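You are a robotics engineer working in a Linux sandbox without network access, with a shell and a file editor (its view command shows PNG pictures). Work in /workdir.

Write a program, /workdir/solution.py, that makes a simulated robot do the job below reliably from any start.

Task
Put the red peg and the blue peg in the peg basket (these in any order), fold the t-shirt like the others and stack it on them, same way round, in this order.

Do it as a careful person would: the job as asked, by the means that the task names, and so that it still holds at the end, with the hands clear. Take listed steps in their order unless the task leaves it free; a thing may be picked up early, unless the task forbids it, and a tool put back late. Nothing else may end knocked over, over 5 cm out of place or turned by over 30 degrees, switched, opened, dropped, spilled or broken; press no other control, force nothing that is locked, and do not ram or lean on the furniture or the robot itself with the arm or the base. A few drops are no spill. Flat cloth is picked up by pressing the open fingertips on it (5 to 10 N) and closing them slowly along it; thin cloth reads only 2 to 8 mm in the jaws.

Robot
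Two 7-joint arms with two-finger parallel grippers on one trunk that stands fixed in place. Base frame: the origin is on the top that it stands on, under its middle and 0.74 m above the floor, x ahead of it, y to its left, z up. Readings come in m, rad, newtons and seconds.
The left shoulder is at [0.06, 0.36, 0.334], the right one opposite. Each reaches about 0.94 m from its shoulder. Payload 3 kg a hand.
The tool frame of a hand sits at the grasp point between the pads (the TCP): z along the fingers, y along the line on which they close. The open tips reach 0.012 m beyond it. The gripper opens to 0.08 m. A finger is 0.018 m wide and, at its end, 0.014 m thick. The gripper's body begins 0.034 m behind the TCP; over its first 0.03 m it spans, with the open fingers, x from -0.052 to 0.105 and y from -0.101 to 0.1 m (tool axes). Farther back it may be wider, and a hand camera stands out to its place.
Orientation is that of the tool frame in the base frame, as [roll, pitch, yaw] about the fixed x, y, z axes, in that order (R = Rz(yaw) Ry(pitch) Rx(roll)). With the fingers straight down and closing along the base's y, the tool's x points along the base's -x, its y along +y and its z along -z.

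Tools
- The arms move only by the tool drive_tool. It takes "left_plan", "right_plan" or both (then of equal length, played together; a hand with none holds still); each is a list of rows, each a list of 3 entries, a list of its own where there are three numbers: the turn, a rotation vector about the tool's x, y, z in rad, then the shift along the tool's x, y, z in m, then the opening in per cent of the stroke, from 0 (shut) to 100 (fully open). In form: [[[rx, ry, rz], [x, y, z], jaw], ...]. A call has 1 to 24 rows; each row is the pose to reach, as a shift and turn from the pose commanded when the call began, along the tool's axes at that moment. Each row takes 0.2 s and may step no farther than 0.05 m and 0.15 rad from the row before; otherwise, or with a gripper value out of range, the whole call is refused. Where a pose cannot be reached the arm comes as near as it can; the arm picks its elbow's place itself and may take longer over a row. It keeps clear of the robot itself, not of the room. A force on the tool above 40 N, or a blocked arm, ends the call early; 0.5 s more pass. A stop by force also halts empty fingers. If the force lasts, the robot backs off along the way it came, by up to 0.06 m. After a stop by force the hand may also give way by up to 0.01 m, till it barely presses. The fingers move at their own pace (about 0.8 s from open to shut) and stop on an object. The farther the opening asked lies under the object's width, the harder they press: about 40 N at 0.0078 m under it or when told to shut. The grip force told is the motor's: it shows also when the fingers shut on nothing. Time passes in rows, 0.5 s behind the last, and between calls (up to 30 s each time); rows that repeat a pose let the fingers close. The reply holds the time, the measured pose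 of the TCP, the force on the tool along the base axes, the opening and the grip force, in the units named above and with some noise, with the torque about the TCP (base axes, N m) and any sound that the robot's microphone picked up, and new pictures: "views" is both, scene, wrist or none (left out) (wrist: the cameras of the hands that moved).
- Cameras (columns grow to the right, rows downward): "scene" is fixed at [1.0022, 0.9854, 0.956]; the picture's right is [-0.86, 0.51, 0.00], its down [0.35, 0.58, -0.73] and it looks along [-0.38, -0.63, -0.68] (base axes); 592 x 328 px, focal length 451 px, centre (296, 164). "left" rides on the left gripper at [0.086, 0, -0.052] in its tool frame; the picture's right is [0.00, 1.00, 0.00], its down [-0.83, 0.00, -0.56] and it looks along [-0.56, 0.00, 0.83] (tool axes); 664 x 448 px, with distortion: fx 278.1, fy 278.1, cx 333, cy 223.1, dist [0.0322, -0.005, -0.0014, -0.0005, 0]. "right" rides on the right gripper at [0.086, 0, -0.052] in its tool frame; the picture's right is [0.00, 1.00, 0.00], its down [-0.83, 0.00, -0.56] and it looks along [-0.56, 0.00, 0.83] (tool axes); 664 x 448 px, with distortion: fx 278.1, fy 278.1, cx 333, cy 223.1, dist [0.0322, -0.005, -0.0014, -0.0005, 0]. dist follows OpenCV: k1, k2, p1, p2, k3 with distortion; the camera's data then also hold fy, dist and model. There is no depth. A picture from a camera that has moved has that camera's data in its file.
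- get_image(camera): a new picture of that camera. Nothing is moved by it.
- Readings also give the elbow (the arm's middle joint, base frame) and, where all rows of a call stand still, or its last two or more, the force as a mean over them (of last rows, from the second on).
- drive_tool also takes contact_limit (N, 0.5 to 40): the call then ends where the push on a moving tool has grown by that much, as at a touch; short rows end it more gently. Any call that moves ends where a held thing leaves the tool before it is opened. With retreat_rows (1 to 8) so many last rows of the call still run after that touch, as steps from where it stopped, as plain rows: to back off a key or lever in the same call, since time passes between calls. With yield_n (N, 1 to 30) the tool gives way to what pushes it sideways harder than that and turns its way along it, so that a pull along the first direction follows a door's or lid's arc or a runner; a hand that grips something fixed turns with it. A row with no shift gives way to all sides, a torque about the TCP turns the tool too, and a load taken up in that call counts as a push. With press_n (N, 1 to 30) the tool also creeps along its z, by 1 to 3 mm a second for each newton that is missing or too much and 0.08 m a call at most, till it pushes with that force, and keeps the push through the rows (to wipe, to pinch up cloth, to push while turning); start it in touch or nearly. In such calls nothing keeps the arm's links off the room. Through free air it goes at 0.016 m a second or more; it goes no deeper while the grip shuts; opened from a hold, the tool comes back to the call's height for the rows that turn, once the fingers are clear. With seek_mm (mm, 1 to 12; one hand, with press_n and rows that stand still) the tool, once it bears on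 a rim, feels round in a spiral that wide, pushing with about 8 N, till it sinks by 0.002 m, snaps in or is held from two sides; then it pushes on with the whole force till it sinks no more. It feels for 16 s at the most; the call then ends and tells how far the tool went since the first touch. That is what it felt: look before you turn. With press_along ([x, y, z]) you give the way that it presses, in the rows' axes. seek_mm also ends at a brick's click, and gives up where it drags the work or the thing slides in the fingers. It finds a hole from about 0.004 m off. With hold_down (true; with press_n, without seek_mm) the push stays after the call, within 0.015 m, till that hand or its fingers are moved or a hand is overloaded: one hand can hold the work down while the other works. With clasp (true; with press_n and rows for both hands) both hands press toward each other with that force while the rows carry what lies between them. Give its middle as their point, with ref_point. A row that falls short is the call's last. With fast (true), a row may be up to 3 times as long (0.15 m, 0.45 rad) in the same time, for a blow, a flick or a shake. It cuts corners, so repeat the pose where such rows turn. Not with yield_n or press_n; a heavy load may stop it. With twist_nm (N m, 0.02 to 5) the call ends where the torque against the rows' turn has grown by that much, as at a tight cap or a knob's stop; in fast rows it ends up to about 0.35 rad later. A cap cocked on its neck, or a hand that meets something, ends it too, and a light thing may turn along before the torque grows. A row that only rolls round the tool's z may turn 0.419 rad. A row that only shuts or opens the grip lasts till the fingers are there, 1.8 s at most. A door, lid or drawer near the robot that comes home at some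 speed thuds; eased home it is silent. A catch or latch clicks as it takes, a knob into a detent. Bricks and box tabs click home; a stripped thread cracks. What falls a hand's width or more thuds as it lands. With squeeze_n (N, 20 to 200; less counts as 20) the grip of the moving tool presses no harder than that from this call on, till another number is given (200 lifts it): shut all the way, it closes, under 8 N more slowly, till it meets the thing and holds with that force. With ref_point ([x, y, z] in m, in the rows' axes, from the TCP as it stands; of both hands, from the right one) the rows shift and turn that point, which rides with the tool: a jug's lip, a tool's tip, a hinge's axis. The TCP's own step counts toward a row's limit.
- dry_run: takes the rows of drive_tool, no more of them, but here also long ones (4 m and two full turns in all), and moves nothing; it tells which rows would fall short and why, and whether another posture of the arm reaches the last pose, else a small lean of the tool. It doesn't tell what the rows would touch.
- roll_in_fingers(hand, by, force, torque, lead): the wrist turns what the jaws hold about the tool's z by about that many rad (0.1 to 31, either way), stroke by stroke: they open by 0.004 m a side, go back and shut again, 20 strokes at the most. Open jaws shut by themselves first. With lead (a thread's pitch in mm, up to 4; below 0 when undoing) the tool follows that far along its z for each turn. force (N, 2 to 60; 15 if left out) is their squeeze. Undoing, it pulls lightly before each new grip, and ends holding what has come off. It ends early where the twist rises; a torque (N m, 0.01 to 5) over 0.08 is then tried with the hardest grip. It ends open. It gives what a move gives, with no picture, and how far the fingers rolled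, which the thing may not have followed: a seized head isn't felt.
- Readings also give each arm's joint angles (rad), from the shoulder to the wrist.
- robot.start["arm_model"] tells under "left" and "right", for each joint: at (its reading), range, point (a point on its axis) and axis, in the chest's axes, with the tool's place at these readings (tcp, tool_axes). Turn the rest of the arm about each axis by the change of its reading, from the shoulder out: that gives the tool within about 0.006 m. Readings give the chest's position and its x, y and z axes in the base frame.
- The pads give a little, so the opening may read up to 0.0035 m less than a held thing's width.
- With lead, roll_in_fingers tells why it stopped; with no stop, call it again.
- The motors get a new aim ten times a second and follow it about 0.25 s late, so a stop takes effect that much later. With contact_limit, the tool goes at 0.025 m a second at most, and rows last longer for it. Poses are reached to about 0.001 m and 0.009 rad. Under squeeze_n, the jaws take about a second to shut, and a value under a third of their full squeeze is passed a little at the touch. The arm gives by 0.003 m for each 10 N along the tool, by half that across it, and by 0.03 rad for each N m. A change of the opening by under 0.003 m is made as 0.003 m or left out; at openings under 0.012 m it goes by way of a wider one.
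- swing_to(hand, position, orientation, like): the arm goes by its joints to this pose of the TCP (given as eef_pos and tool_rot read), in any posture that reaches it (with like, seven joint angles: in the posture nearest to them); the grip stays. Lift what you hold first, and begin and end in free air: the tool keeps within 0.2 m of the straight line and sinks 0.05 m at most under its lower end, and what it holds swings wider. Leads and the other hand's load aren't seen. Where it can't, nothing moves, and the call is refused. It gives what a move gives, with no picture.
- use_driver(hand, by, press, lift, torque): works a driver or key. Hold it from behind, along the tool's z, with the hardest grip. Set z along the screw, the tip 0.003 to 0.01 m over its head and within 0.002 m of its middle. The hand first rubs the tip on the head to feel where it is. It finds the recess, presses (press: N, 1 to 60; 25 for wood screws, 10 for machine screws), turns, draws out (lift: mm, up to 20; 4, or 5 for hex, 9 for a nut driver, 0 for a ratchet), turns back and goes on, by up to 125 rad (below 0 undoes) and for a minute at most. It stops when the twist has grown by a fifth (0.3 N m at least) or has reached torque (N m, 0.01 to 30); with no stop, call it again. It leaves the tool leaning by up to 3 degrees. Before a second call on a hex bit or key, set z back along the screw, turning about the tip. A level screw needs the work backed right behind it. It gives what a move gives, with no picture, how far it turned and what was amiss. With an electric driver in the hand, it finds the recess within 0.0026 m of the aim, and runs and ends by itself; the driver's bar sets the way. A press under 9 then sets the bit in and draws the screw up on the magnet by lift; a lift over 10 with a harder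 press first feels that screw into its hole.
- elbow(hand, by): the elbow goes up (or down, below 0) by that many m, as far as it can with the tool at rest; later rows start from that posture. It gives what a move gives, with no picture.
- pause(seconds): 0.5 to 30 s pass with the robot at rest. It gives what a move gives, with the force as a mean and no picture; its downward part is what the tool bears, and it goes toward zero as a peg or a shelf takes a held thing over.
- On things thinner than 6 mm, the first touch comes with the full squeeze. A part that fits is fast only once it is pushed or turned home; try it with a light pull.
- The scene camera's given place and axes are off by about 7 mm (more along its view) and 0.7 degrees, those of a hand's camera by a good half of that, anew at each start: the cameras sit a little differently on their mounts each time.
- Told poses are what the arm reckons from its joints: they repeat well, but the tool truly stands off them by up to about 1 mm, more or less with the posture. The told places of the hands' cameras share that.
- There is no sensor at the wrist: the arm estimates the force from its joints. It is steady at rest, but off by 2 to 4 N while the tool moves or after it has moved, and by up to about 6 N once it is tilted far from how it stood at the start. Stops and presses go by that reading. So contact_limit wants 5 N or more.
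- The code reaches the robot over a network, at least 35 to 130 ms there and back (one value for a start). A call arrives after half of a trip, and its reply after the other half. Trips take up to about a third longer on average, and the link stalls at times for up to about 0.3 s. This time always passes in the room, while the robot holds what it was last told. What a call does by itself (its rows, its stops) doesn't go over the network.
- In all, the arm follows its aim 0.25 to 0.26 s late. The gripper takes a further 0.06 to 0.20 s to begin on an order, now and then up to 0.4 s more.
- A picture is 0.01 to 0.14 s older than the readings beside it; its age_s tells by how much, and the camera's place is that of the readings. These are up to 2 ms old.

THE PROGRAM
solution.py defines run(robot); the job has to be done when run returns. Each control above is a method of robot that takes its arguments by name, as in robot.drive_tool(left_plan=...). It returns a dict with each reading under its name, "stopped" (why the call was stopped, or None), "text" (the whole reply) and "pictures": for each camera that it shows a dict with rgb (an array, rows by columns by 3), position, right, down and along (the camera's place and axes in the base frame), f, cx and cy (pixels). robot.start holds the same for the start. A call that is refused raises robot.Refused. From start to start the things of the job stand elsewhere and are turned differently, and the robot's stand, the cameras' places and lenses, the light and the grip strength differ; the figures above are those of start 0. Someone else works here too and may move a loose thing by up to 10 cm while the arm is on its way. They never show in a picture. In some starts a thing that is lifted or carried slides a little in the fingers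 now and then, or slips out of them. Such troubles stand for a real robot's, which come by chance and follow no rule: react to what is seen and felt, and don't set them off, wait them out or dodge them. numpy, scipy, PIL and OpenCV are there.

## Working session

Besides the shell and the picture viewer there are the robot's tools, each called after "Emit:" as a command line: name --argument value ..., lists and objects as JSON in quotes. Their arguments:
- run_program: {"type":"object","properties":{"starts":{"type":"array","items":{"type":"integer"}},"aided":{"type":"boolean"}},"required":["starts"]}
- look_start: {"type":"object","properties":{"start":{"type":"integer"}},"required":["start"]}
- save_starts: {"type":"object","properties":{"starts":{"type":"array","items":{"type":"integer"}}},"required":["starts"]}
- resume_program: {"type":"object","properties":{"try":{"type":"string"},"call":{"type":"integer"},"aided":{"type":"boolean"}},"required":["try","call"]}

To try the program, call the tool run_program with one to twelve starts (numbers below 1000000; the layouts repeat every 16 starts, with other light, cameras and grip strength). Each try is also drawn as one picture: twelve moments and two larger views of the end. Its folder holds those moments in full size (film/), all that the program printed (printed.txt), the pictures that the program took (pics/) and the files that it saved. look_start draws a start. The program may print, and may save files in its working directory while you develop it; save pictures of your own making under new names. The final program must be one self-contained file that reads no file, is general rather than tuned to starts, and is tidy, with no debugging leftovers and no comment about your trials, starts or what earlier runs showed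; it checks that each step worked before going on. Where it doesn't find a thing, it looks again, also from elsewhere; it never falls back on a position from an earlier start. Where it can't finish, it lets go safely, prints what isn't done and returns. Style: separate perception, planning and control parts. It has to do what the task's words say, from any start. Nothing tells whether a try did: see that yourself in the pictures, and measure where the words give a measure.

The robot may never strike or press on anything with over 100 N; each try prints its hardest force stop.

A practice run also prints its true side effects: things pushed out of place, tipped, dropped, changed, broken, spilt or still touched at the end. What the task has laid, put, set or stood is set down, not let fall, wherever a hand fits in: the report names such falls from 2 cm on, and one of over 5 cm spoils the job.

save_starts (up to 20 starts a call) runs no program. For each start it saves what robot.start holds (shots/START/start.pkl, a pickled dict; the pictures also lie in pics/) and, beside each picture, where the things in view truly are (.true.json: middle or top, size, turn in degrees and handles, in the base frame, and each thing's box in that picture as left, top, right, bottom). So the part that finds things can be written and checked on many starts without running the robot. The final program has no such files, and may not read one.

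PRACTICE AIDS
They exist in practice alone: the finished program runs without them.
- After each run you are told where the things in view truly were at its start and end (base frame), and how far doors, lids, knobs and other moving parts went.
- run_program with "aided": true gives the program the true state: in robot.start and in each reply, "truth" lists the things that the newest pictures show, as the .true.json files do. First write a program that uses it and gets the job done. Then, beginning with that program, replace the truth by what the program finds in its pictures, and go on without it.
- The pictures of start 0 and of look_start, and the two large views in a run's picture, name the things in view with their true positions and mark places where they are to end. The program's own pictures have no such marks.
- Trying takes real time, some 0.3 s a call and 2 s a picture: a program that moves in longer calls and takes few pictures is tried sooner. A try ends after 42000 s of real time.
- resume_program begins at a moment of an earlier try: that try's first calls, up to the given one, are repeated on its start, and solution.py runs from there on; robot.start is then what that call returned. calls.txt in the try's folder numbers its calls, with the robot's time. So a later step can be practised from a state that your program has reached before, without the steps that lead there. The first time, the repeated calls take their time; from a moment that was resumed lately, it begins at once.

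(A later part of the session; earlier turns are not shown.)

```bash
cd /workdir && cat src/d_control.py
```

```text
# ======================================================================================
# Control
# ======================================================================================

class Setback(Exception):
    """A step did not work out; the things have to be looked at anew."""


class Arms:
    """The robot's two hands, driven in the table frame."""

    def __init__(self, robot):
        self.robot = robot
        self.readings = dict(robot.start)
        self.jaw = {hand: 0.0 if self.readings[hand + "_finger_force"] > 5 else min(OPEN, self.opening(hand))
                    for hand in HANDS}
        self.mount = np.zeros(6)

    def call(self, control, **arguments):
        try:
            reply = getattr(self.robot, control)(**arguments)
        except self.robot.Refused as refusal:
            raise Setback(f"{control} was refused: {refusal}")
        self.readings.update(reply)
        return reply

    def opening(self, hand):
        return self.readings[hand + "_opening"]

    def push(self, hand):
        """The upward force on the hand."""
        return self.readings[hand + "_ft_force"][2]

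    def holds(self, hand):
        return self.jaw[hand] == 0 and 0.0006 < self.opening(hand) < 0.035

    def pose(self, hand):
        point = BASE_TO_TABLE @ self.readings[hand + "_eef_pos"]
        axes = BASE_TO_TABLE @ Rotation.from_euler("xyz", self.readings[hand + "_tool_rot"]).as_matrix()
        lean = unit(axes[:2, 2]) * np.arccos(np.clip(-axes[2, 2], -1, 1))
        upright_x = Rotation.from_rotvec([-lean[1], lean[0], 0]).apply(axes[:, 0])
        return Pose(point, unwrapped(hand, point, heading(-upright_x)), lean, self.jaw[hand])

    def play(self, rows, **options):
        """Drive the hands through equally long lists of poses, one pose a row."""
        total = len(next(iter(rows.values())))
        size = int(np.ceil(total / np.ceil(total / 24)))
        for first in range(0, total, size):
            plans = {}
            for hand, poses in rows.items():
                origin = poses[first - 1] if first else self.pose(hand)
                back = origin.axes().T
                plans[hand + "_plan"] = [[Rotation.from_matrix(back @ pose.axes()).as_rotvec().tolist(),
                                          (back @ (pose.point - origin.point)).tolist(),
                                          float(np.clip(100 * pose.jaw / OPEN, 0, 100))]
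                                         for pose in poses[first:first + size]]
                self.jaw[hand] = poses[first:first + size][-1].jaw
            stopped = self.call("drive_tool", **plans, **options)["stopped"]
            if stopped:
                raise Setback(stopped)
            for hand, poses in rows.items():
                if norm(self.pose(hand).point - poses[first:first + size][-1].point) > 0.025:
                    raise Setback(f"the {hand} hand fell short of its goal")

    def move(self, paths, step=0.046, **options):
        """Drive the hands together in straight lines through their lists of poses."""
        here = {hand: self.pose(hand) for hand in paths}
        rows = {hand: [] for hand in paths}
        for leg in range(max(map(len, paths.values()))):
            there = {hand: path[min(leg, len(path) - 1)] for hand, path in paths.items()}
            count = int(np.ceil(max(max(norm(there[hand].point - here[hand].point) / step,
                                        np.hypot(there[hand].yaw - here[hand].yaw,
                                                 norm(there[hand].lean - here[hand].lean)) / 0.13)
                                    for hand in paths) + 1e-6))
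            for hand in paths:
                rows[hand] += [here[hand].toward(there[hand], (k + 1) / count) for k in range(count)]
            here = there
        self.play(rows, **options)

    def grip(self, hands, jaw, **options):
        self.play({hand: [self.pose(hand).but(jaw=jaw)] for hand in hands}, **options)

    def pinch(self, grips, hover=0.14):
        """Press the open fingertips on the cloth and close them; fails if a hand comes up empty."""
        if not grips or not all(grips.values()):
            raise Setback("the cloth is out of reach")
        self.move({hand: [self.pose(hand).above(hover), grip.at_height(hover), grip.shifted((0, 0), 0.03)]
                   for hand, grip in grips.items()})
        unloaded = {hand: self.push(hand) for hand in grips}
        for margin in (0.012, 0.005, 0.0):
            sinking = {hand: [grip.shifted((0, 0), margin)] for hand, grip in grips.items()
                       if self.push(hand) - unloaded[hand] < 6}
            if sinking:
                self.move(sinking, step=0.007)
        for _ in range(2):
            try:
                self.grip(grips, 0.0)
                break
            except Setback:
                continue
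        self.check_hold(grips)

    def check_hold(self, hands):
        for hand in hands:
            if not self.holds(hand):
                raise Setback(f"the {hand} hand holds nothing")

    def carry(self, paths, **options):
        self.move(paths, **options)
        self.check_hold(paths)

    def go_home(self):
        """Both hands rise and go to their resting poses, the arms to their upright postures."""
        try:
            self.move({hand: [self.pose(hand).above(0.14), HOMES[hand][0]] for hand in HANDS})
        except Setback:
            for hand in reversed(HANDS):
                self.free(hand)
        for hand in HANDS:
            joints = self.readings[hand + "_joint angles"]
            if max(abs(joints[2]), abs(joints[4])) > 0.6:
                self.swing_home(hand)

    def free(self, hand):
        """Bring home a hand that could not get there in a straight line beside the other."""
        pose = self.pose(hand)
        radius = norm(pose.place - SHOULDER[hand][:2])
        roomy = pose.shifted((np.clip(radius, 0.4, 0.7) - radius) * direction(azimuth(hand, pose.place)))
        try:
            self.move({hand: [roomy.above(0.2), HOMES[hand][0]]})
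        except Setback:
            self.swing_home(hand)

    def swing_home(self, hand):
        pose, upright = HOMES[hand]
        self.call("swing_to", hand=hand, position=(BASE_TO_TABLE.T @ pose.point).tolist(), like=upright,
                  orientation=Rotation.from_matrix(BASE_TO_TABLE.T @ pose.axes()).as_euler("xyz").tolist())

    def touch_down(self, hand, pose):
        """Go slowly to a pose; tells whether the hand got there without meeting anything."""
        try:
            self.move({hand: [pose]}, step=0.01, contact_limit=10)
        except Setback:
            return False
        return True

    def picture(self):
        """A new picture of the left hand's camera."""
        return remounted(self.call("get_image", camera="left")["pictures"]["left"], self.mount)

    def look_from(self, pose):
        self.move({"left": [self.pose("left").above(0.16), pose]})
        return self.picture()
```

```bash
cd /workdir && cat src/e_job.py
```

```text
# ======================================================================================
# The job
# ======================================================================================

PEG_COLOURS = ("red", "blue")


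def survey_room(arms):
    """Find the pile and the basket, and learn from them how the camera sits on its mount."""
    arms.go_home()
    pictures = [arms.picture()]
    pile_picture = look_for_pile(arms)[0]
    pictures += [arms.look_from(view) for view in TURNED_VIEWS + TRAY_VIEWS[:1]]
    baskets = [(picture, find_basket(picture)) for picture in pictures]
    sightings = [[(picture, at(place, BASKET_RIM)) for picture, place in baskets if place is not None]]
    for colour in PEG_COLOURS:
        pegs = [(picture, find_peg(picture, colour)) for picture in pictures]
        sightings.append([(picture, at(peg.place, PEG_MIDDLE)) for picture, peg in pegs if peg])
    arms.mount = fit_mount(sightings)
    log('mount', arms.mount.round(4).tolist(), [len(s) for s in sightings])  #DEV
    return Room(find_pile(remounted(pile_picture, arms.mount)) or look_for_pile(arms)[1], look_for_basket(arms)[1])


def look_for(arms, name, find, views):
    """The first picture from these views that shows a thing, and what was found in it."""
    for view in views:
        picture = arms.look_from(view.but(jaw=0.0) if arms.holds("left") else view)
        found = find(picture)
        if found is not None:
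            return picture, found
    raise Setback(f"the {name} is nowhere to be seen")


def look_for_pile(arms):
    return look_for(arms, "pile", find_pile, PILE_VIEWS)


def look_for_basket(arms):
    return look_for(arms, "basket", find_basket, TRAY_VIEWS)


def let_go(arms, room):
    """Lower whatever the hands hold onto the free part of the table, and open them."""
    holding = [hand for hand in HANDS if arms.holds(hand)]
    for hand in reversed(HANDS):
        with contextlib.suppress(Setback):
            pose = arms.pose(hand)
            if holding[:1] == [hand] and pose.point[2] > 0.06:
                place = np.clip(pose.place, vec(room.middle - 0.04, -0.3), vec(room.middle + 0.08, -0.18))
                yaw = easy_yaw(hand, place)
                arms.move({hand: [pose.above(0.14), reaching(hand, at(place, max(pose.point[2], 0.14)), yaw),
                                  reaching(hand, at(place, 0.09), yaw)]})
                arms.touch_down(hand, reaching(hand, at(place, 0.025), yaw))
        with contextlib.suppress(Setback):
            if arms.jaw[hand] < 0.03:
                arms.grip([hand], 0.04)
            if hand == "right" and "left" in holding:
                arms.move({hand: [arms.pose(hand).above(0.2), RIGHT_REST]})


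def recover(arms, room, setback):
    print("setback:", str(setback)[:120])
    log('setback', setback)  #DEV
    let_go(arms, room)


def look_at_shirt(arms, room):
    """The shirt's outline, seen with the hands out of the way; notes on the way what has been moved."""
    arms.go_home()
    picture = arms.picture()
    basket, pile = find_basket(picture), find_pile(picture)
    if basket is not None:
        room.basket = basket
    if pile is not None and norm(pile.origin - room.pile.origin) > 0.03:
        room.pile = pile
    shirt = find_shirt(picture, room.pile, room.basket)
    return shirt or look_for(arms, "shirt", lambda seen: find_shirt(seen, room.pile, room.basket), SHIRT_VIEWS)[1]


class PegWork:
    """Puts the pegs in the basket with the left hand."""

    GRIP_HEIGHT, CARRY_HEIGHT, TILT = 0.027, 0.083, 0.1

    def __init__(self, arms, room):
        self.arms, self.room = arms, room

    def do(self):
        """Returns the colours of the pegs that are not in the basket in the end."""
        missing = list(PEG_COLOURS)
        for _ in range(9):
            try:
                picture, self.room.basket = look_for_basket(self.arms)
                missing = [colour for colour in PEG_COLOURS if not peg_lies_in(picture, colour, self.room.basket)]
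                if not missing:
                    break
                others = [find_peg(picture, colour) for colour in PEG_COLOURS if colour not in missing]
                self.pick(missing[0], picture)
                self.set_in_basket([peg for peg in others if peg])
            except Setback as setback:
                recover(self.arms, self.room, setback)
        return missing

    def pose_at(self, peg, z, jaw):
        yaw = min((unwrapped("left", peg.place, peg.axis + turn) for turn in (0, np.pi)),
                  key=lambda y: abs(y - easy_yaw("left", peg.place)))
        return Pose(at(peg.place, z), yaw, -self.TILT * direction(yaw), jaw)

    def pick(self, colour, picture):
        arms = self.arms
        peg = find_peg(picture, colour)
        for _ in range(3):
            peg = peg or look_for(arms, colour + " peg", lambda seen: find_peg(seen, colour), TRAY_VIEWS)[1]
            hover = self.pose_at(peg, 0.1, 0.045)
            arms.move({"left": [hover]})
            peg = find_peg(arms.picture(), colour)
            if peg and norm(peg.place - hover.place) < 0.012:
                break
        else:
            raise Setback(f"the {colour} peg does not lie still")
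        arms.move({"left": [self.pose_at(peg, 0.045, 0.04)]}, step=0.025)
        arms.touch_down("left", self.pose_at(peg, 0.012, 0.04))
        grip = self.pose_at(peg, min(arms.pose("left").point[2] + 0.005, self.GRIP_HEIGHT), 0.04)
        arms.play({"left": [grip, grip, grip.but(jaw=0.0)]})
        if not 0.006 < arms.opening("left") < 0.028:
            raise Setback(f"the {colour} peg is not in the jaws")
        arms.carry({"left": [arms.pose("left").at_height(self.CARRY_HEIGHT)]}, step=0.025)

    def set_in_basket(self, others):
        arms, room = self.arms, self.room
        axis = others[0].axis if others else arms.pose("left").yaw
        side = perp(direction(axis))
        if others and (others[0].place - room.basket) @ side > 0:
            side = -side
        for _ in range(3):
            above = self.pose_at(Peg(room.basket + 0.012 * side, axis), self.CARRY_HEIGHT, 0.0)
            arms.carry({"left": [above]}, step=0.035)
            seen = find_basket(arms.picture(), least_score=0.25)
            if seen is not None and norm(seen - room.basket) < 0.007:
                break
            aim, room.basket = room.basket, look_for_basket(arms)[1]
            if norm(room.basket - aim) < 0.005:
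                arms.carry({"left": [above]})
                break
        else:
            raise Setback("the basket does not stand still")
        low = above.at_height(0.044 if others else 0.037)
        if not arms.touch_down("left", low) and arms.pose("left").point[2] > 0.056:
            arms.move({"left": [above]})
            raise Setback("the peg met something on its way into the basket")
        arms.grip(["left"], arms.opening("left") + 0.01)
        arms.move({"left": [arms.pose("left").at_height(0.12)]}, step=0.025)


class Spreading:
    """Gets the shirt to lie flat on its face, with the hem along the table's front edge.

    Hung from any point and drawn out, a shirt ends in a hem corner or a sleeve. Hung from that, it
    ends in the corner diagonally opposite. Held by this diagonal its lowest flap is the other
    sleeve, held by both sleeves it shows a clean hem, and held by the hem it falls open.
    """

    def __init__(self, arms, room):
        self.arms, self.room = arms, room
        self.last_lay, self.held = None, None
        self.lines = self.hem_lays = self.misses = 0

    def do(self):
        """Returns the flat shirt's outline and the frame of its hem."""
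        for _ in range(24):
            try:
                shirt = look_at_shirt(self.arms, self.room)
                log('look', self.last_lay, self.lines, self.hem_lays, self.misses)  #DEV
                hem = find_hem(shirt)
                if hem and self.lies_ready(shirt, hem):
                    return shirt, hem
                self.lay_anew(shirt, hem)
                self.misses = 0
            except Setback as setback:
                self.misses += 1
                recover(self.arms, self.room, setback)
        raise Setback("the shirt could not be spread out")

    def lies_ready(self, shirt, hem):
        placed = norm(hem.origin - vec(self.room.middle, HEM_LINE)) < 0.035 and abs(hem.angle - np.pi / 2) < 0.12
        log('placed', placed, hem, 'uneven', round(unevenness(shirt, hem), 3))  #DEV
        return placed and not faces_up(shirt, hem) and unevenness(shirt, hem) < 0.008 + 0.004 * self.hem_lays

    def lay_anew(self, shirt, hem):
        """Make the most advanced of the lays that the shirt's state and the arms' reach allow."""
        room, bite = self.room, 0.018 + 0.008 * min(self.misses, 2)
        if self.misses < 2:
            grips = hem and self.hem_lays < 5 and room.hem_grips(shirt, hem)
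            if grips:
                return self.turn_over(grips) if faces_up(shirt, hem) else self.lay_by_hem(grips)
            grips = self.last_lay == "diagonal" and room.tip_grips(shirt, flap_corners(shirt, self.held), bite)
            if grips:
                return self.lay_by_tips(grips, "sleeves")
            if self.last_lay not in (None, "heap") and self.hem_lays < 5:
                for tips in shirt.tip_pairs():
                    grips = norm(np.subtract(*tips)) > 0.48 - 0.012 * self.lines and room.tip_grips(shirt, tips, bite)
                    if grips:
                        return self.lay_by_tips(grips, "diagonal")
        ends = [tip for pair in shirt.tip_pairs() for tip in sorted(pair, key=sum, reverse=self.misses % 4 > 1)]
        grip = next(filter(None, (room.tip_grip("left", shirt, tip, bite) for tip in ends)), None)
        if grip is None or self.misses % 5 == 4 or (self.last_lay is None and shirt.length() < 0.32):
            return self.lay_heap(shirt)
        self.take({"left": grip})
        self.draw_out(LONG_LAY, "line")
        self.lines, self.hem_lays = self.lines + 1, 0

    def take(self, grips):
        self.arms.pinch(grips)
        self.last_lay = None

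    def lay_heap(self, shirt):
        arms = self.arms
        grip = self.room.pinch_pose("left", shirt.thickest_place(), vec(1, 0), 0.06)
        if grip is None:
            raise Setback("the shirt is out of reach")
        arms.move({"left": [grip.at_height(0.2), grip.at_height(0.075)]})
        arms.grip(["left"], 0.0)
        if arms.opening("left") < 0.002:
            arms.grip(["left"], grip.jaw)
            arms.touch_down("left", grip)
            arms.grip(["left"], 0.0)
        arms.check_hold(["left"])
        self.draw_out(SHORT_LAY, "heap")

    def draw_out(self, points, name):
        """Let the shirt hang from the left hand and lay it in a line, its lowest corner at the end."""
        arms = self.arms
        arms.carry({"left": [arms.pose("left").at_height(0.25)] + [reaching("left", point, -1.2) for point in points]})
        arms.grip(["left"], 0.06)
        self.last_lay = name

    def lay_by_tips(self, grips, name):
        """Hang the shirt between both hands and lay it down toward the robot."""
        self.take(grips)
        (u0, v0), angle, span = line_of(grips)
        u = max(self.room.middle, 0.23 + span / 2)
        paths = carry_line(grips, [(u0, v0, 0.25, angle), (u, -0.3, 0.44, 0), (u, -0.37, 0.42, 0), (u, -0.37, 0.35, 0),
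                                   (u, -0.06, 0.07, 0), (u, -0.03, 0.03, 0)])
        self.arms.carry(paths)
        self.arms.grip(HANDS, 0.05)
        self.last_lay, self.held = name, [path[-1].place for path in paths.values()]

    def hang_by_hem(self, grips, stations):
        self.take(grips)
        self.hem_lays += 1
        (u0, v0), angle, _ = line_of(grips)
        u = self.room.middle
        v = -0.12 - 0.06 * abs(angle)
        paths = carry_line(grips, [((u + u0) / 2, (v + v0) / 2, 0.3, angle), (u, v, 0.49, 0.6 * angle), *stations])
        self.arms.carry(paths)
        self.arms.grip(HANDS, 0.03)
        self.last_lay = "hem"
        return {hand: path[-1].place for hand, path in paths.items()}

    def lay_by_hem(self, grips):
        """Hang the shirt by its hem and lay it down toward the front edge."""
        u = self.room.middle
        self.hang_by_hem(grips, [(u, -0.02, 0.5, 0), (u, 0.0, 0.46, 0), (u, -0.35, 0.09, 0), (u, HEM_LINE + 0.022, 0.025, 0)])

    def turn_over(self, grips):
        """Set the hem down crosswise, take it with the hands changed over, and lay the shirt anew."""
        arms, cross = self.arms, -np.pi / 4
        corners = self.hang_by_hem(grips, [(0.52, -0.16, 0.32, cross / 2), (0.53, -0.18, 0.14, cross),
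                                           (0.45, -0.27, 0.022, cross)])
        arms.move({hand: [arms.pose(hand).above(0.15), Pose(point, easy_yaw(hand, point))]
                   for hand, point in (("left", vec(0.52, -0.14, 0.2)), ("right", vec(0.32, -0.4, 0.2)))})
        swapped = {hand: self.room.corner_grip(hand, corners[other], vec(1, 1), -(cross + np.pi))
                   for hand, other in zip(HANDS, reversed(HANDS))}
        self.lay_by_hem(swapped)


class Folding:
    """Folds the flat shirt: both sides in, then the hem up to the collar."""

    def __init__(self, arms, room):
        self.arms, self.room = arms, room

    def do(self, shirt, hem):
        """Returns the outline of the folded bundle."""
        for side in (1, -1):
            shirt = self.fold_side(shirt, hem, side)
        return self.fold_in_half(shirt, hem)

    def lay_over(self, grips, travels, rise, height):
        count = int(max(map(norm, travels.values())) / 0.035) + 3
        self.arms.carry({hand: fold_arc(grip, travels[hand], rise, height, count) for hand, grip in grips.items()})
        self.arms.grip(grips, 0.016)

    def fold_side(self, shirt, hem, side):
        """Fold in the far (+1) or the near (-1) side; what springs back or slips is folded again."""
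        for _ in range(4):
            edges = side * side_edges(shirt, hem)[:, (side + 1) // 2]
            log('edges', side_edges(shirt, hem).round(3).tolist())  #DEV
            hands = [hand for hand, edge in (("right", edges[0]), ("left", edges[2])) if edge > 0.135]
            if not hands:
                break
            try:
                grips, travels = side_fold(self.room, shirt, hem, side, hands)
                self.arms.pinch(grips)
                self.lay_over(grips, travels, 0.6, 0.023)
            except Setback as setback:
                recover(self.arms, self.room, setback)
            shirt = look_at_shirt(self.arms, self.room)
        edges = side * side_edges(shirt, hem)[:, (side + 1) // 2]
        if edges.max() > 0.135 or edges.min() < 0.07:
            raise Setback("a side is not folded where it should be")
        return shirt

    def fold_in_half(self, strip, hem):
        """Draw the strip a little toward the front edge and lay its hem over toward the collar."""
        arms = self.arms
        grips, travels = half_fold(self.room, strip, hem)
        arms.pinch(grips)
        drawn = {hand: reaching(hand, at(grip.place - 0.07 * hem.along, 0.02), grip.yaw) for hand, grip in grips.items()}
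        arms.carry({hand: [pose] for hand, pose in drawn.items()}, step=0.025)
        self.lay_over({hand: pose.but(lean=np.zeros(2)) for hand, pose in drawn.items()}, travels, 0.72, 0.034)
        bundle = look_at_shirt(arms, self.room)
        _, length, width = bundle.box(hem.along)
        log('bundle', bundle.box(hem.along), round(bundle.area / length / width, 3))  #DEV
        if abs(length - FOLDED_LENGTH) > 0.04 or abs(width - FOLDED_WIDTH) > 0.04:
            raise Setback("the bundle is not of the others' size")
        return bundle


class Stacking:
    """Lays the folded shirt on the pile."""

    def __init__(self, arms, room):
        self.arms, self.room = arms, room

    def do(self, bundle):
        """Take the bundle by its fold, turn it round and draw it onto the pile from the collar end."""
        arms, room = self.arms, self.room
        pile = room.pile = look_for_pile(arms)[1]
        frame = bundle.box(vec(0, 1))[0]
        fold = bundle.extent(frame, -0.03, 0.03)[0]
        middle = bundle.sides(frame, fold + 0.02, fold + 0.08).mean()
        grip = room.pinch_pose("left", frame.place(fold + 0.006, middle), frame.along, 0.045, 0.0, 0.2)
        arms.move({"left": [SURVEY], "right": [RIGHT_AWAY]})
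        arms.pinch({"left": grip})
        grip = grip.but(jaw=0.0)
        over = Pose(at(pile.place(0.135, 0), 0.34), grip.yaw + pile.angle - frame.angle - np.pi, 0.45 * pile.along, 0.0)
        arms.carry({"left": [grip.shifted(0.07 * frame.along, 0.16), grip.shifted(0.16 * frame.along, 0.32), over]})
        arms.robot.get_image(camera='scene')  #DEV
        arms.carry({"left": [over.at_height(0.29), over.but(point=at(pile.place(-0.07, 0), 0.11)),
                             over.but(point=at(pile.place(-0.112, 0), 0.075))]}, step=0.03)
        arms.grip(["left"], 0.03)
        arms.move({"left": [arms.pose("left").shifted(-0.03 * pile.along, 0.01)]})
        errors = stacking_errors(arms.look_from(viewpoint(pile.origin + vec(0.02, 0), 0.42)), pile)
        log('stacked', errors)  #DEV
        arms.look_from(Pose(at(pile.origin + vec(0.2, -0.03), 0.16), -np.pi, 0.2 * direction(np.pi)))  #DEV


def fold_and_stack(arms, room):
    for _ in range(1):
        try:
            shirt, hem = Spreading(arms, room).do()
            log('flat')  #DEV
            Stacking(arms, room).do(Folding(arms, room).do(shirt, hem))
            return True
        except Setback as setback:
            recover(arms, room, setback)
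    return False


def run(robot):
    arms = Arms(robot)
    try:
        room = survey_room(arms)
    except Setback as setback:
        print("Nothing is done:", setback)
        return
    log(room)  #DEV
    missing = PegWork(arms, room).do()
    stacked = fold_and_stack(arms, room)
    with contextlib.suppress(Setback):
        arms.go_home()
    for colour in missing:
        print(f"Not done: the {colour} peg is not in the basket.")
    if not stacked:
        print("Not done: the t-shirt does not lie neatly folded on the pile.")
```

```bash
cd /workdir && cat src/b_perception.py
```

```text
# ======================================================================================
# Perception
# ======================================================================================

class TopView:
    """A camera picture resampled onto a level plane at a given height."""

    def __init__(self, picture, height, box=(-0.2, 1.06, -0.56, 0.22), cell=0.002):
        self.picture, self.height, self.cell = picture, height, cell
        self.corner = vec(box[0], box[2])
        self.places = np.dstack(np.meshgrid(np.arange(box[0], box[1], cell), np.arange(box[2], box[3], cell)))
        self.eye = BASE_TO_TABLE @ picture["position"]
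        rgb, self.seen = self._resample(self.places)
        self.red, self.green, self.blue = np.log(cv2.GaussianBlur(rgb, (0, 0), 0.8) + 4).transpose(2, 0, 1)
        wood_yellow, wood_red = self._wood_colour()
        self.yellowness = self.green - self.blue - wood_yellow
        self.redness = self.red - self.green - wood_red

    def _resample(self, places):
        pic = self.picture
        rays = np.dstack([places, np.full(places.shape[:2], self.height)]) - self.eye
        x, y, z = (rays @ (BASE_TO_TABLE @ pic[axis]) for axis in ("right", "down", "along"))
        x, y = x / np.maximum(z, 1e-3), y / np.maximum(z, 1e-3)
        k1, k2, p1, p2, k3 = pic["dist"] if pic.get("dist") is not None else np.zeros(5)
        r2 = np.minimum(x * x + y * y, 4.0)
        gain = 1 + r2 * (k1 + r2 * (k2 + r2 * k3))
        col = pic["cx"] + pic["f"] * (x * gain + 2 * p1 * x * y + p2 * (r2 + 2 * x * x))
        row = pic["cy"] + pic.get("fy", pic["f"]) * (y * gain + p1 * (r2 + 2 * y * y) + 2 * p2 * x * y)
        rows, cols = pic["rgb"].shape[:2]
        seen = (z > 0.01) & (col > 1) & (col < cols - 2) & (row > 1) & (row < rows - 2)
        col, row = (np.where(seen, c, -9).astype(np.float32) for c in (col, row))
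        return cv2.remap(pic["rgb"].astype(np.float32), col, row, cv2.INTER_LINEAR), seen

    def _wood_colour(self):
        """Colour ratios of the bare table in this picture, which carry the camera's colour cast."""
        table = np.dstack(np.meshgrid(np.arange(0.05, 1.0, 0.01), np.arange(FRONT_EDGE + 0.02, 0.12, 0.01)))
        rgb, seen = self._resample(table)
        red, green, blue = np.log(rgb[seen] + 4).T
        warm = (green - blue > 0.15) & (red - green > 0.08)
        if warm.sum() < 20:
            return 0.4, 0.25
        wood = warm & (green - blue < np.percentile((green - blue)[warm], 15) + 0.2)
        return np.median((green - blue)[wood]), np.median((red - green)[wood])

    def cells(self, places):
        return np.round((np.asarray(places) - self.corner) / self.cell).astype(np.int32)

    def sample(self, mask, places):
        col, row = np.moveaxis(self.cells(places), -1, 0)
        inside = (col >= 0) & (col < mask.shape[1]) & (row >= 0) & (row < mask.shape[0])
        return mask[np.where(inside, row, 0), np.where(inside, col, 0)] & inside

    def silhouette(self, footprint, top):
        """The cells that an upright body with this footprint covers in the picture."""
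        layers = [self.eye[:2] + (footprint - self.eye[:2]) * (self.eye[2] - self.height) / (self.eye[2] - z)
                  for z in (0.0, top)]
        mask = np.zeros(self.seen.shape, np.uint8)
        return cv2.fillConvexPoly(mask, cv2.convexHull(self.cells(np.vstack(layers))), 1) > 0

    def blobs(self, mask, least_area):
        labels, count = ndimage.label(mask)
        areas = np.bincount(labels.ravel(), minlength=count + 1)[1:] * self.cell ** 2
        return [labels == i + 1 for i in np.argsort(-areas) if areas[i] >= least_area]

    def disc(self, radius):
        return cv2.getStructuringElement(cv2.MORPH_ELLIPSE, (2 * int(round(radius / self.cell)) + 1,) * 2)

    def opened(self, mask, radius):
        return cv2.morphologyEx(mask.astype(np.uint8), cv2.MORPH_OPEN, self.disc(radius)) > 0

    def closed(self, mask, radius):
        return cv2.morphologyEx(mask.astype(np.uint8), cv2.MORPH_CLOSE, self.disc(radius)) > 0

    def cloth(self):
        return self.opened(self.seen & (self.yellowness > 0.46) & (self.redness < 0.3), 0.004)


@dataclass
class Peg:
    place: np.ndarray
    axis: float


def peg_patches(picture, colour, least_area):
    view = TopView(picture, PEG_MIDDLE, box=(0.3, 1.06, -0.52, 0.2), cell=0.0012)
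    if colour == "red":
        mask = (view.redness > 0.42) & (view.yellowness < 0.25)
    else:
        mask = (view.redness < -0.4) & (view.yellowness < -0.55)
    return [view.places[blob] for blob in view.blobs(view.closed(mask & view.seen, 0.005), least_area)]


def peg_lies_in(picture, colour, basket):
    patches = peg_patches(picture, colour, 1e-4)
    return bool(patches) and norm(patches[0].mean(0) - basket) < BASKET_RADIUS - 0.015


def find_peg(picture, colour):
    for places in peg_patches(picture, colour, 2.5e-4):
        axis = np.linalg.eigh(np.cov(places.T))[1][:, 1]
        frame = Frame(places.mean(0), heading(axis))
        a, b = frame.local(places)
        if 0.045 < np.ptp(a) < 0.1 and np.ptp(b) < 0.045:
            return Peg(frame.place((a.min() + a.max()) / 2, 0.0), frame.angle)
    return None


def find_basket(picture, least_score=0.5):
    """The centre of the basket's rim: the place round which edges form a circle of its size."""
    view = TopView(picture, BASKET_RIM, box=(0.5, 1.06, -0.5, 0.14), cell=0.0015)
    edges = 0
    for channel in (view.green, view.yellowness):
        smooth = cv2.GaussianBlur(channel.astype(np.float32), (0, 0), 1.0)
        slope = np.gradient(smooth, axis=1) + 1j * np.gradient(smooth, axis=0)
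        edges = edges + slope ** 2
    edges = edges / (np.abs(edges) + 0.012 ** 2) * ndimage.binary_erosion(view.seen, iterations=5)
    steps = np.arange(-45, 46) * view.cell
    offsets = steps[None, :] + 1j * steps[:, None]
    ring = np.exp(-0.5 * ((np.abs(offsets) - (BASKET_RADIUS - 0.004)) / 0.003) ** 2)
    score = signal.fftconvolve(edges, ring * np.exp(-2j * np.angle(offsets)) / ring.sum(), mode="same").real
    best = np.unravel_index(np.argmax(score), score.shape)
    if score[best] < least_score:
        return None
    weights = np.maximum(score - 0.8 * score[best], 0) * (np.linalg.norm(view.places - view.places[best], axis=2) < 0.01)
    return np.tensordot(weights, view.places, 2) / weights.sum()


def camera_axes(picture):
    return np.column_stack([picture[axis] for axis in ("right", "down", "along")])


def remounted(picture, mount):
    """The picture with its camera shifted by mount[:3] and turned by mount[3:], in the camera's axes."""
    axes = camera_axes(picture)
    right, down, along = (axes @ Rotation.from_rotvec(mount[3:]).as_matrix()).T
    return dict(picture, position=picture["position"] + axes @ mount[:3], right=right, down=down, along=along)


def fit_mount(sightings):
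    """How a camera sits on its mount, from lists of (picture, point seen), one list for each landmark."""
    def moved(picture, point, mount):
        true = remounted(picture, mount)
        ray = camera_axes(true) @ camera_axes(picture).T @ (BASE_TO_TABLE.T @ point - picture["position"])
        return (true["position"] + ray * (point[2] - true["position"][2]) / ray[2])[:2]

    def errors(scaled):
        mount = scaled * spread
        places = [np.array([moved(*sighting, mount) for sighting in landmark]) for landmark in sightings if landmark]
        scatter = np.concatenate([(group - np.median(group, axis=0)).ravel() for group in places] + [[]]) / 0.001
        return np.concatenate([scaled, np.sign(scatter) * np.sqrt(9 * np.log1p(scatter ** 2 / 9))])

    spread = np.repeat([0.003, 0.006], 3)
    return optimize.least_squares(errors, np.zeros(6)).x * spread


class Outline:
    """A piece of cloth as it lies, seen from above."""

    def __init__(self, view, piece):
        self.view = view
        self.mask = ndimage.binary_fill_holes(piece)
        cloth = piece & view.cloth()
        self.places = view.places[self.mask]
        self.area = len(self.places) * view.cell ** 2
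        self.centre = self.places.mean(0)
        contour = max(cv2.findContours(self.mask.astype(np.uint8), cv2.RETR_EXTERNAL, cv2.CHAIN_APPROX_NONE)[0], key=len)
        self.border = ndimage.gaussian_filter1d(view.corner + contour[:, 0] * view.cell, 1.5, axis=0, mode="wrap")
        dark = self.mask & (view.yellowness < 0.25) & (view.green < np.median(view.green[cloth]) - 0.45)
        prints = view.blobs(view.opened(dark, 0.006), 0.0012)
        self.print_place = view.places[prints[0]].mean(0) if prints else None

    def covers(self, places):
        return self.view.sample(self.mask, places)

    def near(self, place, radius):
        return self.places[np.linalg.norm(self.places - place, axis=1) < radius]

    def thickest_place(self):
        depth = ndimage.distance_transform_edt(self.mask)
        return self.view.places[np.unravel_index(np.argmax(depth), depth.shape)]

    def farthest(self, way):
        return self.border[np.argmax(self.border @ way)]

    def tip_pairs(self):
        """Pairs of the outline's outermost corners, those that lie farthest apart first."""
        hull = cv2.convexHull(self.border.astype(np.float32))
        tips = cv2.approxPolyDP(hull, 0.008, True)[:, 0].astype(float)
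        return sorted(itertools.combinations(tips, 2), key=lambda pair: -norm(pair[0] - pair[1]))

    def length(self):
        return norm(np.subtract(*self.tip_pairs()[0]))

    def inward(self, place, radius=0.035):
        """The way into the cloth from a point on its border."""
        return unit(self.near(place, radius).mean(0) - place)

    def sides(self, frame, a_from, a_to):
        """Where the cloth ends on the left and on the right (b), typically, within a band of a."""
        a, b = frame.local(self.places)
        rows = [b[np.abs(a - level) < 0.002] for level in np.arange(a_from, a_to, 0.005)]
        rows = [(row.min(), row.max()) for row in rows if len(row)]
        return np.median(rows, axis=0) if rows else np.zeros(2)

    def extent(self, frame, b_from, b_to):
        """Where the cloth begins and ends (a), typically, within a band of b."""
        return self.sides(Frame(frame.origin, frame.angle + np.pi / 2), -b_to, -b_from)

    def box(self, collar_way):
        """The smallest rectangle round the cloth, its a axis toward collar_way: frame, length, width."""
        centre, _, degrees = cv2.minAreaRect(self.border.astype(np.float32))
        angle = max(np.radians(degrees + 90 * np.arange(4)), key=lambda x: direction(x) @ collar_way)
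        frame = Frame(vec(*centre), wrap(angle))
        a, b = frame.local(self.border)
        return frame, np.ptp(a), np.ptp(b)


def find_pile(picture):
    """The frame of the folded shirts: their middle, with a toward the collars."""
    view = TopView(picture, PILE_TOP - 0.004, box=(-0.25, 0.45, -0.54, 0.04))
    for blob in view.blobs(view.closed(view.cloth(), 0.006), 0.025):
        pile = Outline(view, blob)
        if pile.print_place is not None:
            frame, length, width = pile.box(pile.centre - pile.print_place)
            if abs(length - FOLDED_LENGTH) < 0.035 and abs(width - FOLDED_WIDTH) < 0.035:
                return frame
    return None


def find_shirt(picture, pile, basket, height=0.004):
    """The loose shirt: the yellow cloth that is neither the pile nor the basket."""
    view = TopView(picture, height)
    rim = basket + (BASKET_RADIUS + 0.01) * direction(np.linspace(0, 2 * np.pi, 24)).T
    others = view.silhouette(rim, BASKET_RIM)
    others |= view.silhouette(pile.corners(FOLDED_LENGTH + 0.025, FOLDED_WIDTH + 0.025), PILE_TOP)
    cloth = view.opened(view.cloth() & ~others, 0.004)
    pieces = view.blobs(view.closed(cloth, 0.012), 0.008)
    return Outline(view, pieces[0]) if pieces else None


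def find_hem(shirt):
    """The frame of the hem, if the outline has a straight edge of its length with square corners."""
    a, b = np.meshgrid(np.arange(-0.042, 0.15, 0.006), np.arange(-0.219, 0.22, 0.006))
    model = (a > 0) & (np.abs(b) < HEM_WIDTH / 2)
    soft = cv2.GaussianBlur(shirt.mask.astype(np.float32), (0, 0), 2)

    def misfit(guess):
        col, row = np.moveaxis((Frame(guess[:2], guess[2]).place(a, b) - shirt.view.corner) / shirt.view.cell, -1, 0)
        seen = cv2.remap(soft, col.astype(np.float32), row.astype(np.float32), cv2.INTER_LINEAR)
        return np.abs(seen - model).sum() / model.sum()

    corners = cv2.approxPolyDP(shirt.border.astype(np.float32), 0.012, True)[:, 0].astype(float)
    guesses = [vec(*(p + q) / 2, heading(perp(q - p))) for p in corners for q in corners if 0.25 < norm(q - p) < 0.4]
    fits = [optimize.minimize(misfit, guess, method="Nelder-Mead",
                              options=dict(initial_simplex=guess + np.vstack([np.zeros(3), np.diag([0.01, 0.01, 0.06])]),
                                           xatol=5e-4, fatol=1e-3))
            for guess in sorted(guesses, key=misfit)[:3]]
    best = min(fits, key=lambda fit: fit.fun, default=None)
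    log('misfit', best and round(best.fun, 3), 'area', round(shirt.area, 3), 'length', round(shirt.length(), 3), shirt.print_place)  #DEV
    if best is None or shirt.area < 0.085 or best.fun > 0.125:
        return None
    return Frame(best.x[:2], wrap(best.x[2]))


def faces_up(shirt, hem):
    """Whether the chest print shows where the hem says it would."""
    if shirt.print_place is None:
        return False
    a, b = hem.local(shirt.print_place)
    return 0.2 < a < 0.3 and abs(b) < 0.06


def unevenness(shirt, hem):
    """By how much the body of the shirt falls short, at worst, of lying fully open."""
    widths = [np.ptp(shirt.sides(hem, a, a + 0.05)) for a in (0.02, 0.1, 0.18)]
    bands = ((-0.13, -0.09, 0.432), (-0.07, -0.04, 0.455), (0.04, 0.07, 0.455), (0.09, 0.13, 0.432))
    sleeves = np.abs(shirt.sides(hem, 0.31, 0.36))
    return max(HEM_WIDTH - 0.005 - min(widths), (0.205 - sleeves.min()) / 2,
               *(top - shirt.extent(hem, b0, b1)[1] for b0, b1, top in bands))


def flap_corners(shirt, held):
    """The corner that hung lowest between two held points, and the held end that is farther from it."""
    ends = [shirt.farthest(way) for way in (unit(held[0] - held[1]), unit(held[1] - held[0]))]
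    tip = shirt.farthest(vec(0, -1))
    return tip, max(ends, key=lambda end: norm(end - tip))


def side_edges(shirt, hem):
    """The cloth's near and far edge (b) at the hem, at the waist and at the sleeves."""
    return np.array([shirt.sides(hem, *band) for band in ((0.02, 0.08), (0.17, 0.25), (0.31, 0.38))])


def stacking_errors(picture, pile):
    """By how much the top shirt is off the pile's middle (a, b), and by how much cloth sticks out."""
    view = TopView(picture, PILE_TOP + 0.012, box=(-0.25, 0.45, -0.54, 0.04))
    blobs = view.blobs(view.closed(view.cloth(), 0.006), 0.025)
    stack = Outline(view, blobs[0]) if blobs else None
    if stack is None or stack.print_place is None:
        return None
    a, b = pile.local(stack.border)
    overhang = max(np.abs(a).max() - FOLDED_LENGTH / 2, np.abs(b).max() - FOLDED_WIDTH / 2)
    return vec(*pile.local(stack.print_place)) - vec(FOLDED_LENGTH / 2 - PRINT_FROM_COLLAR, 0), overhang
```

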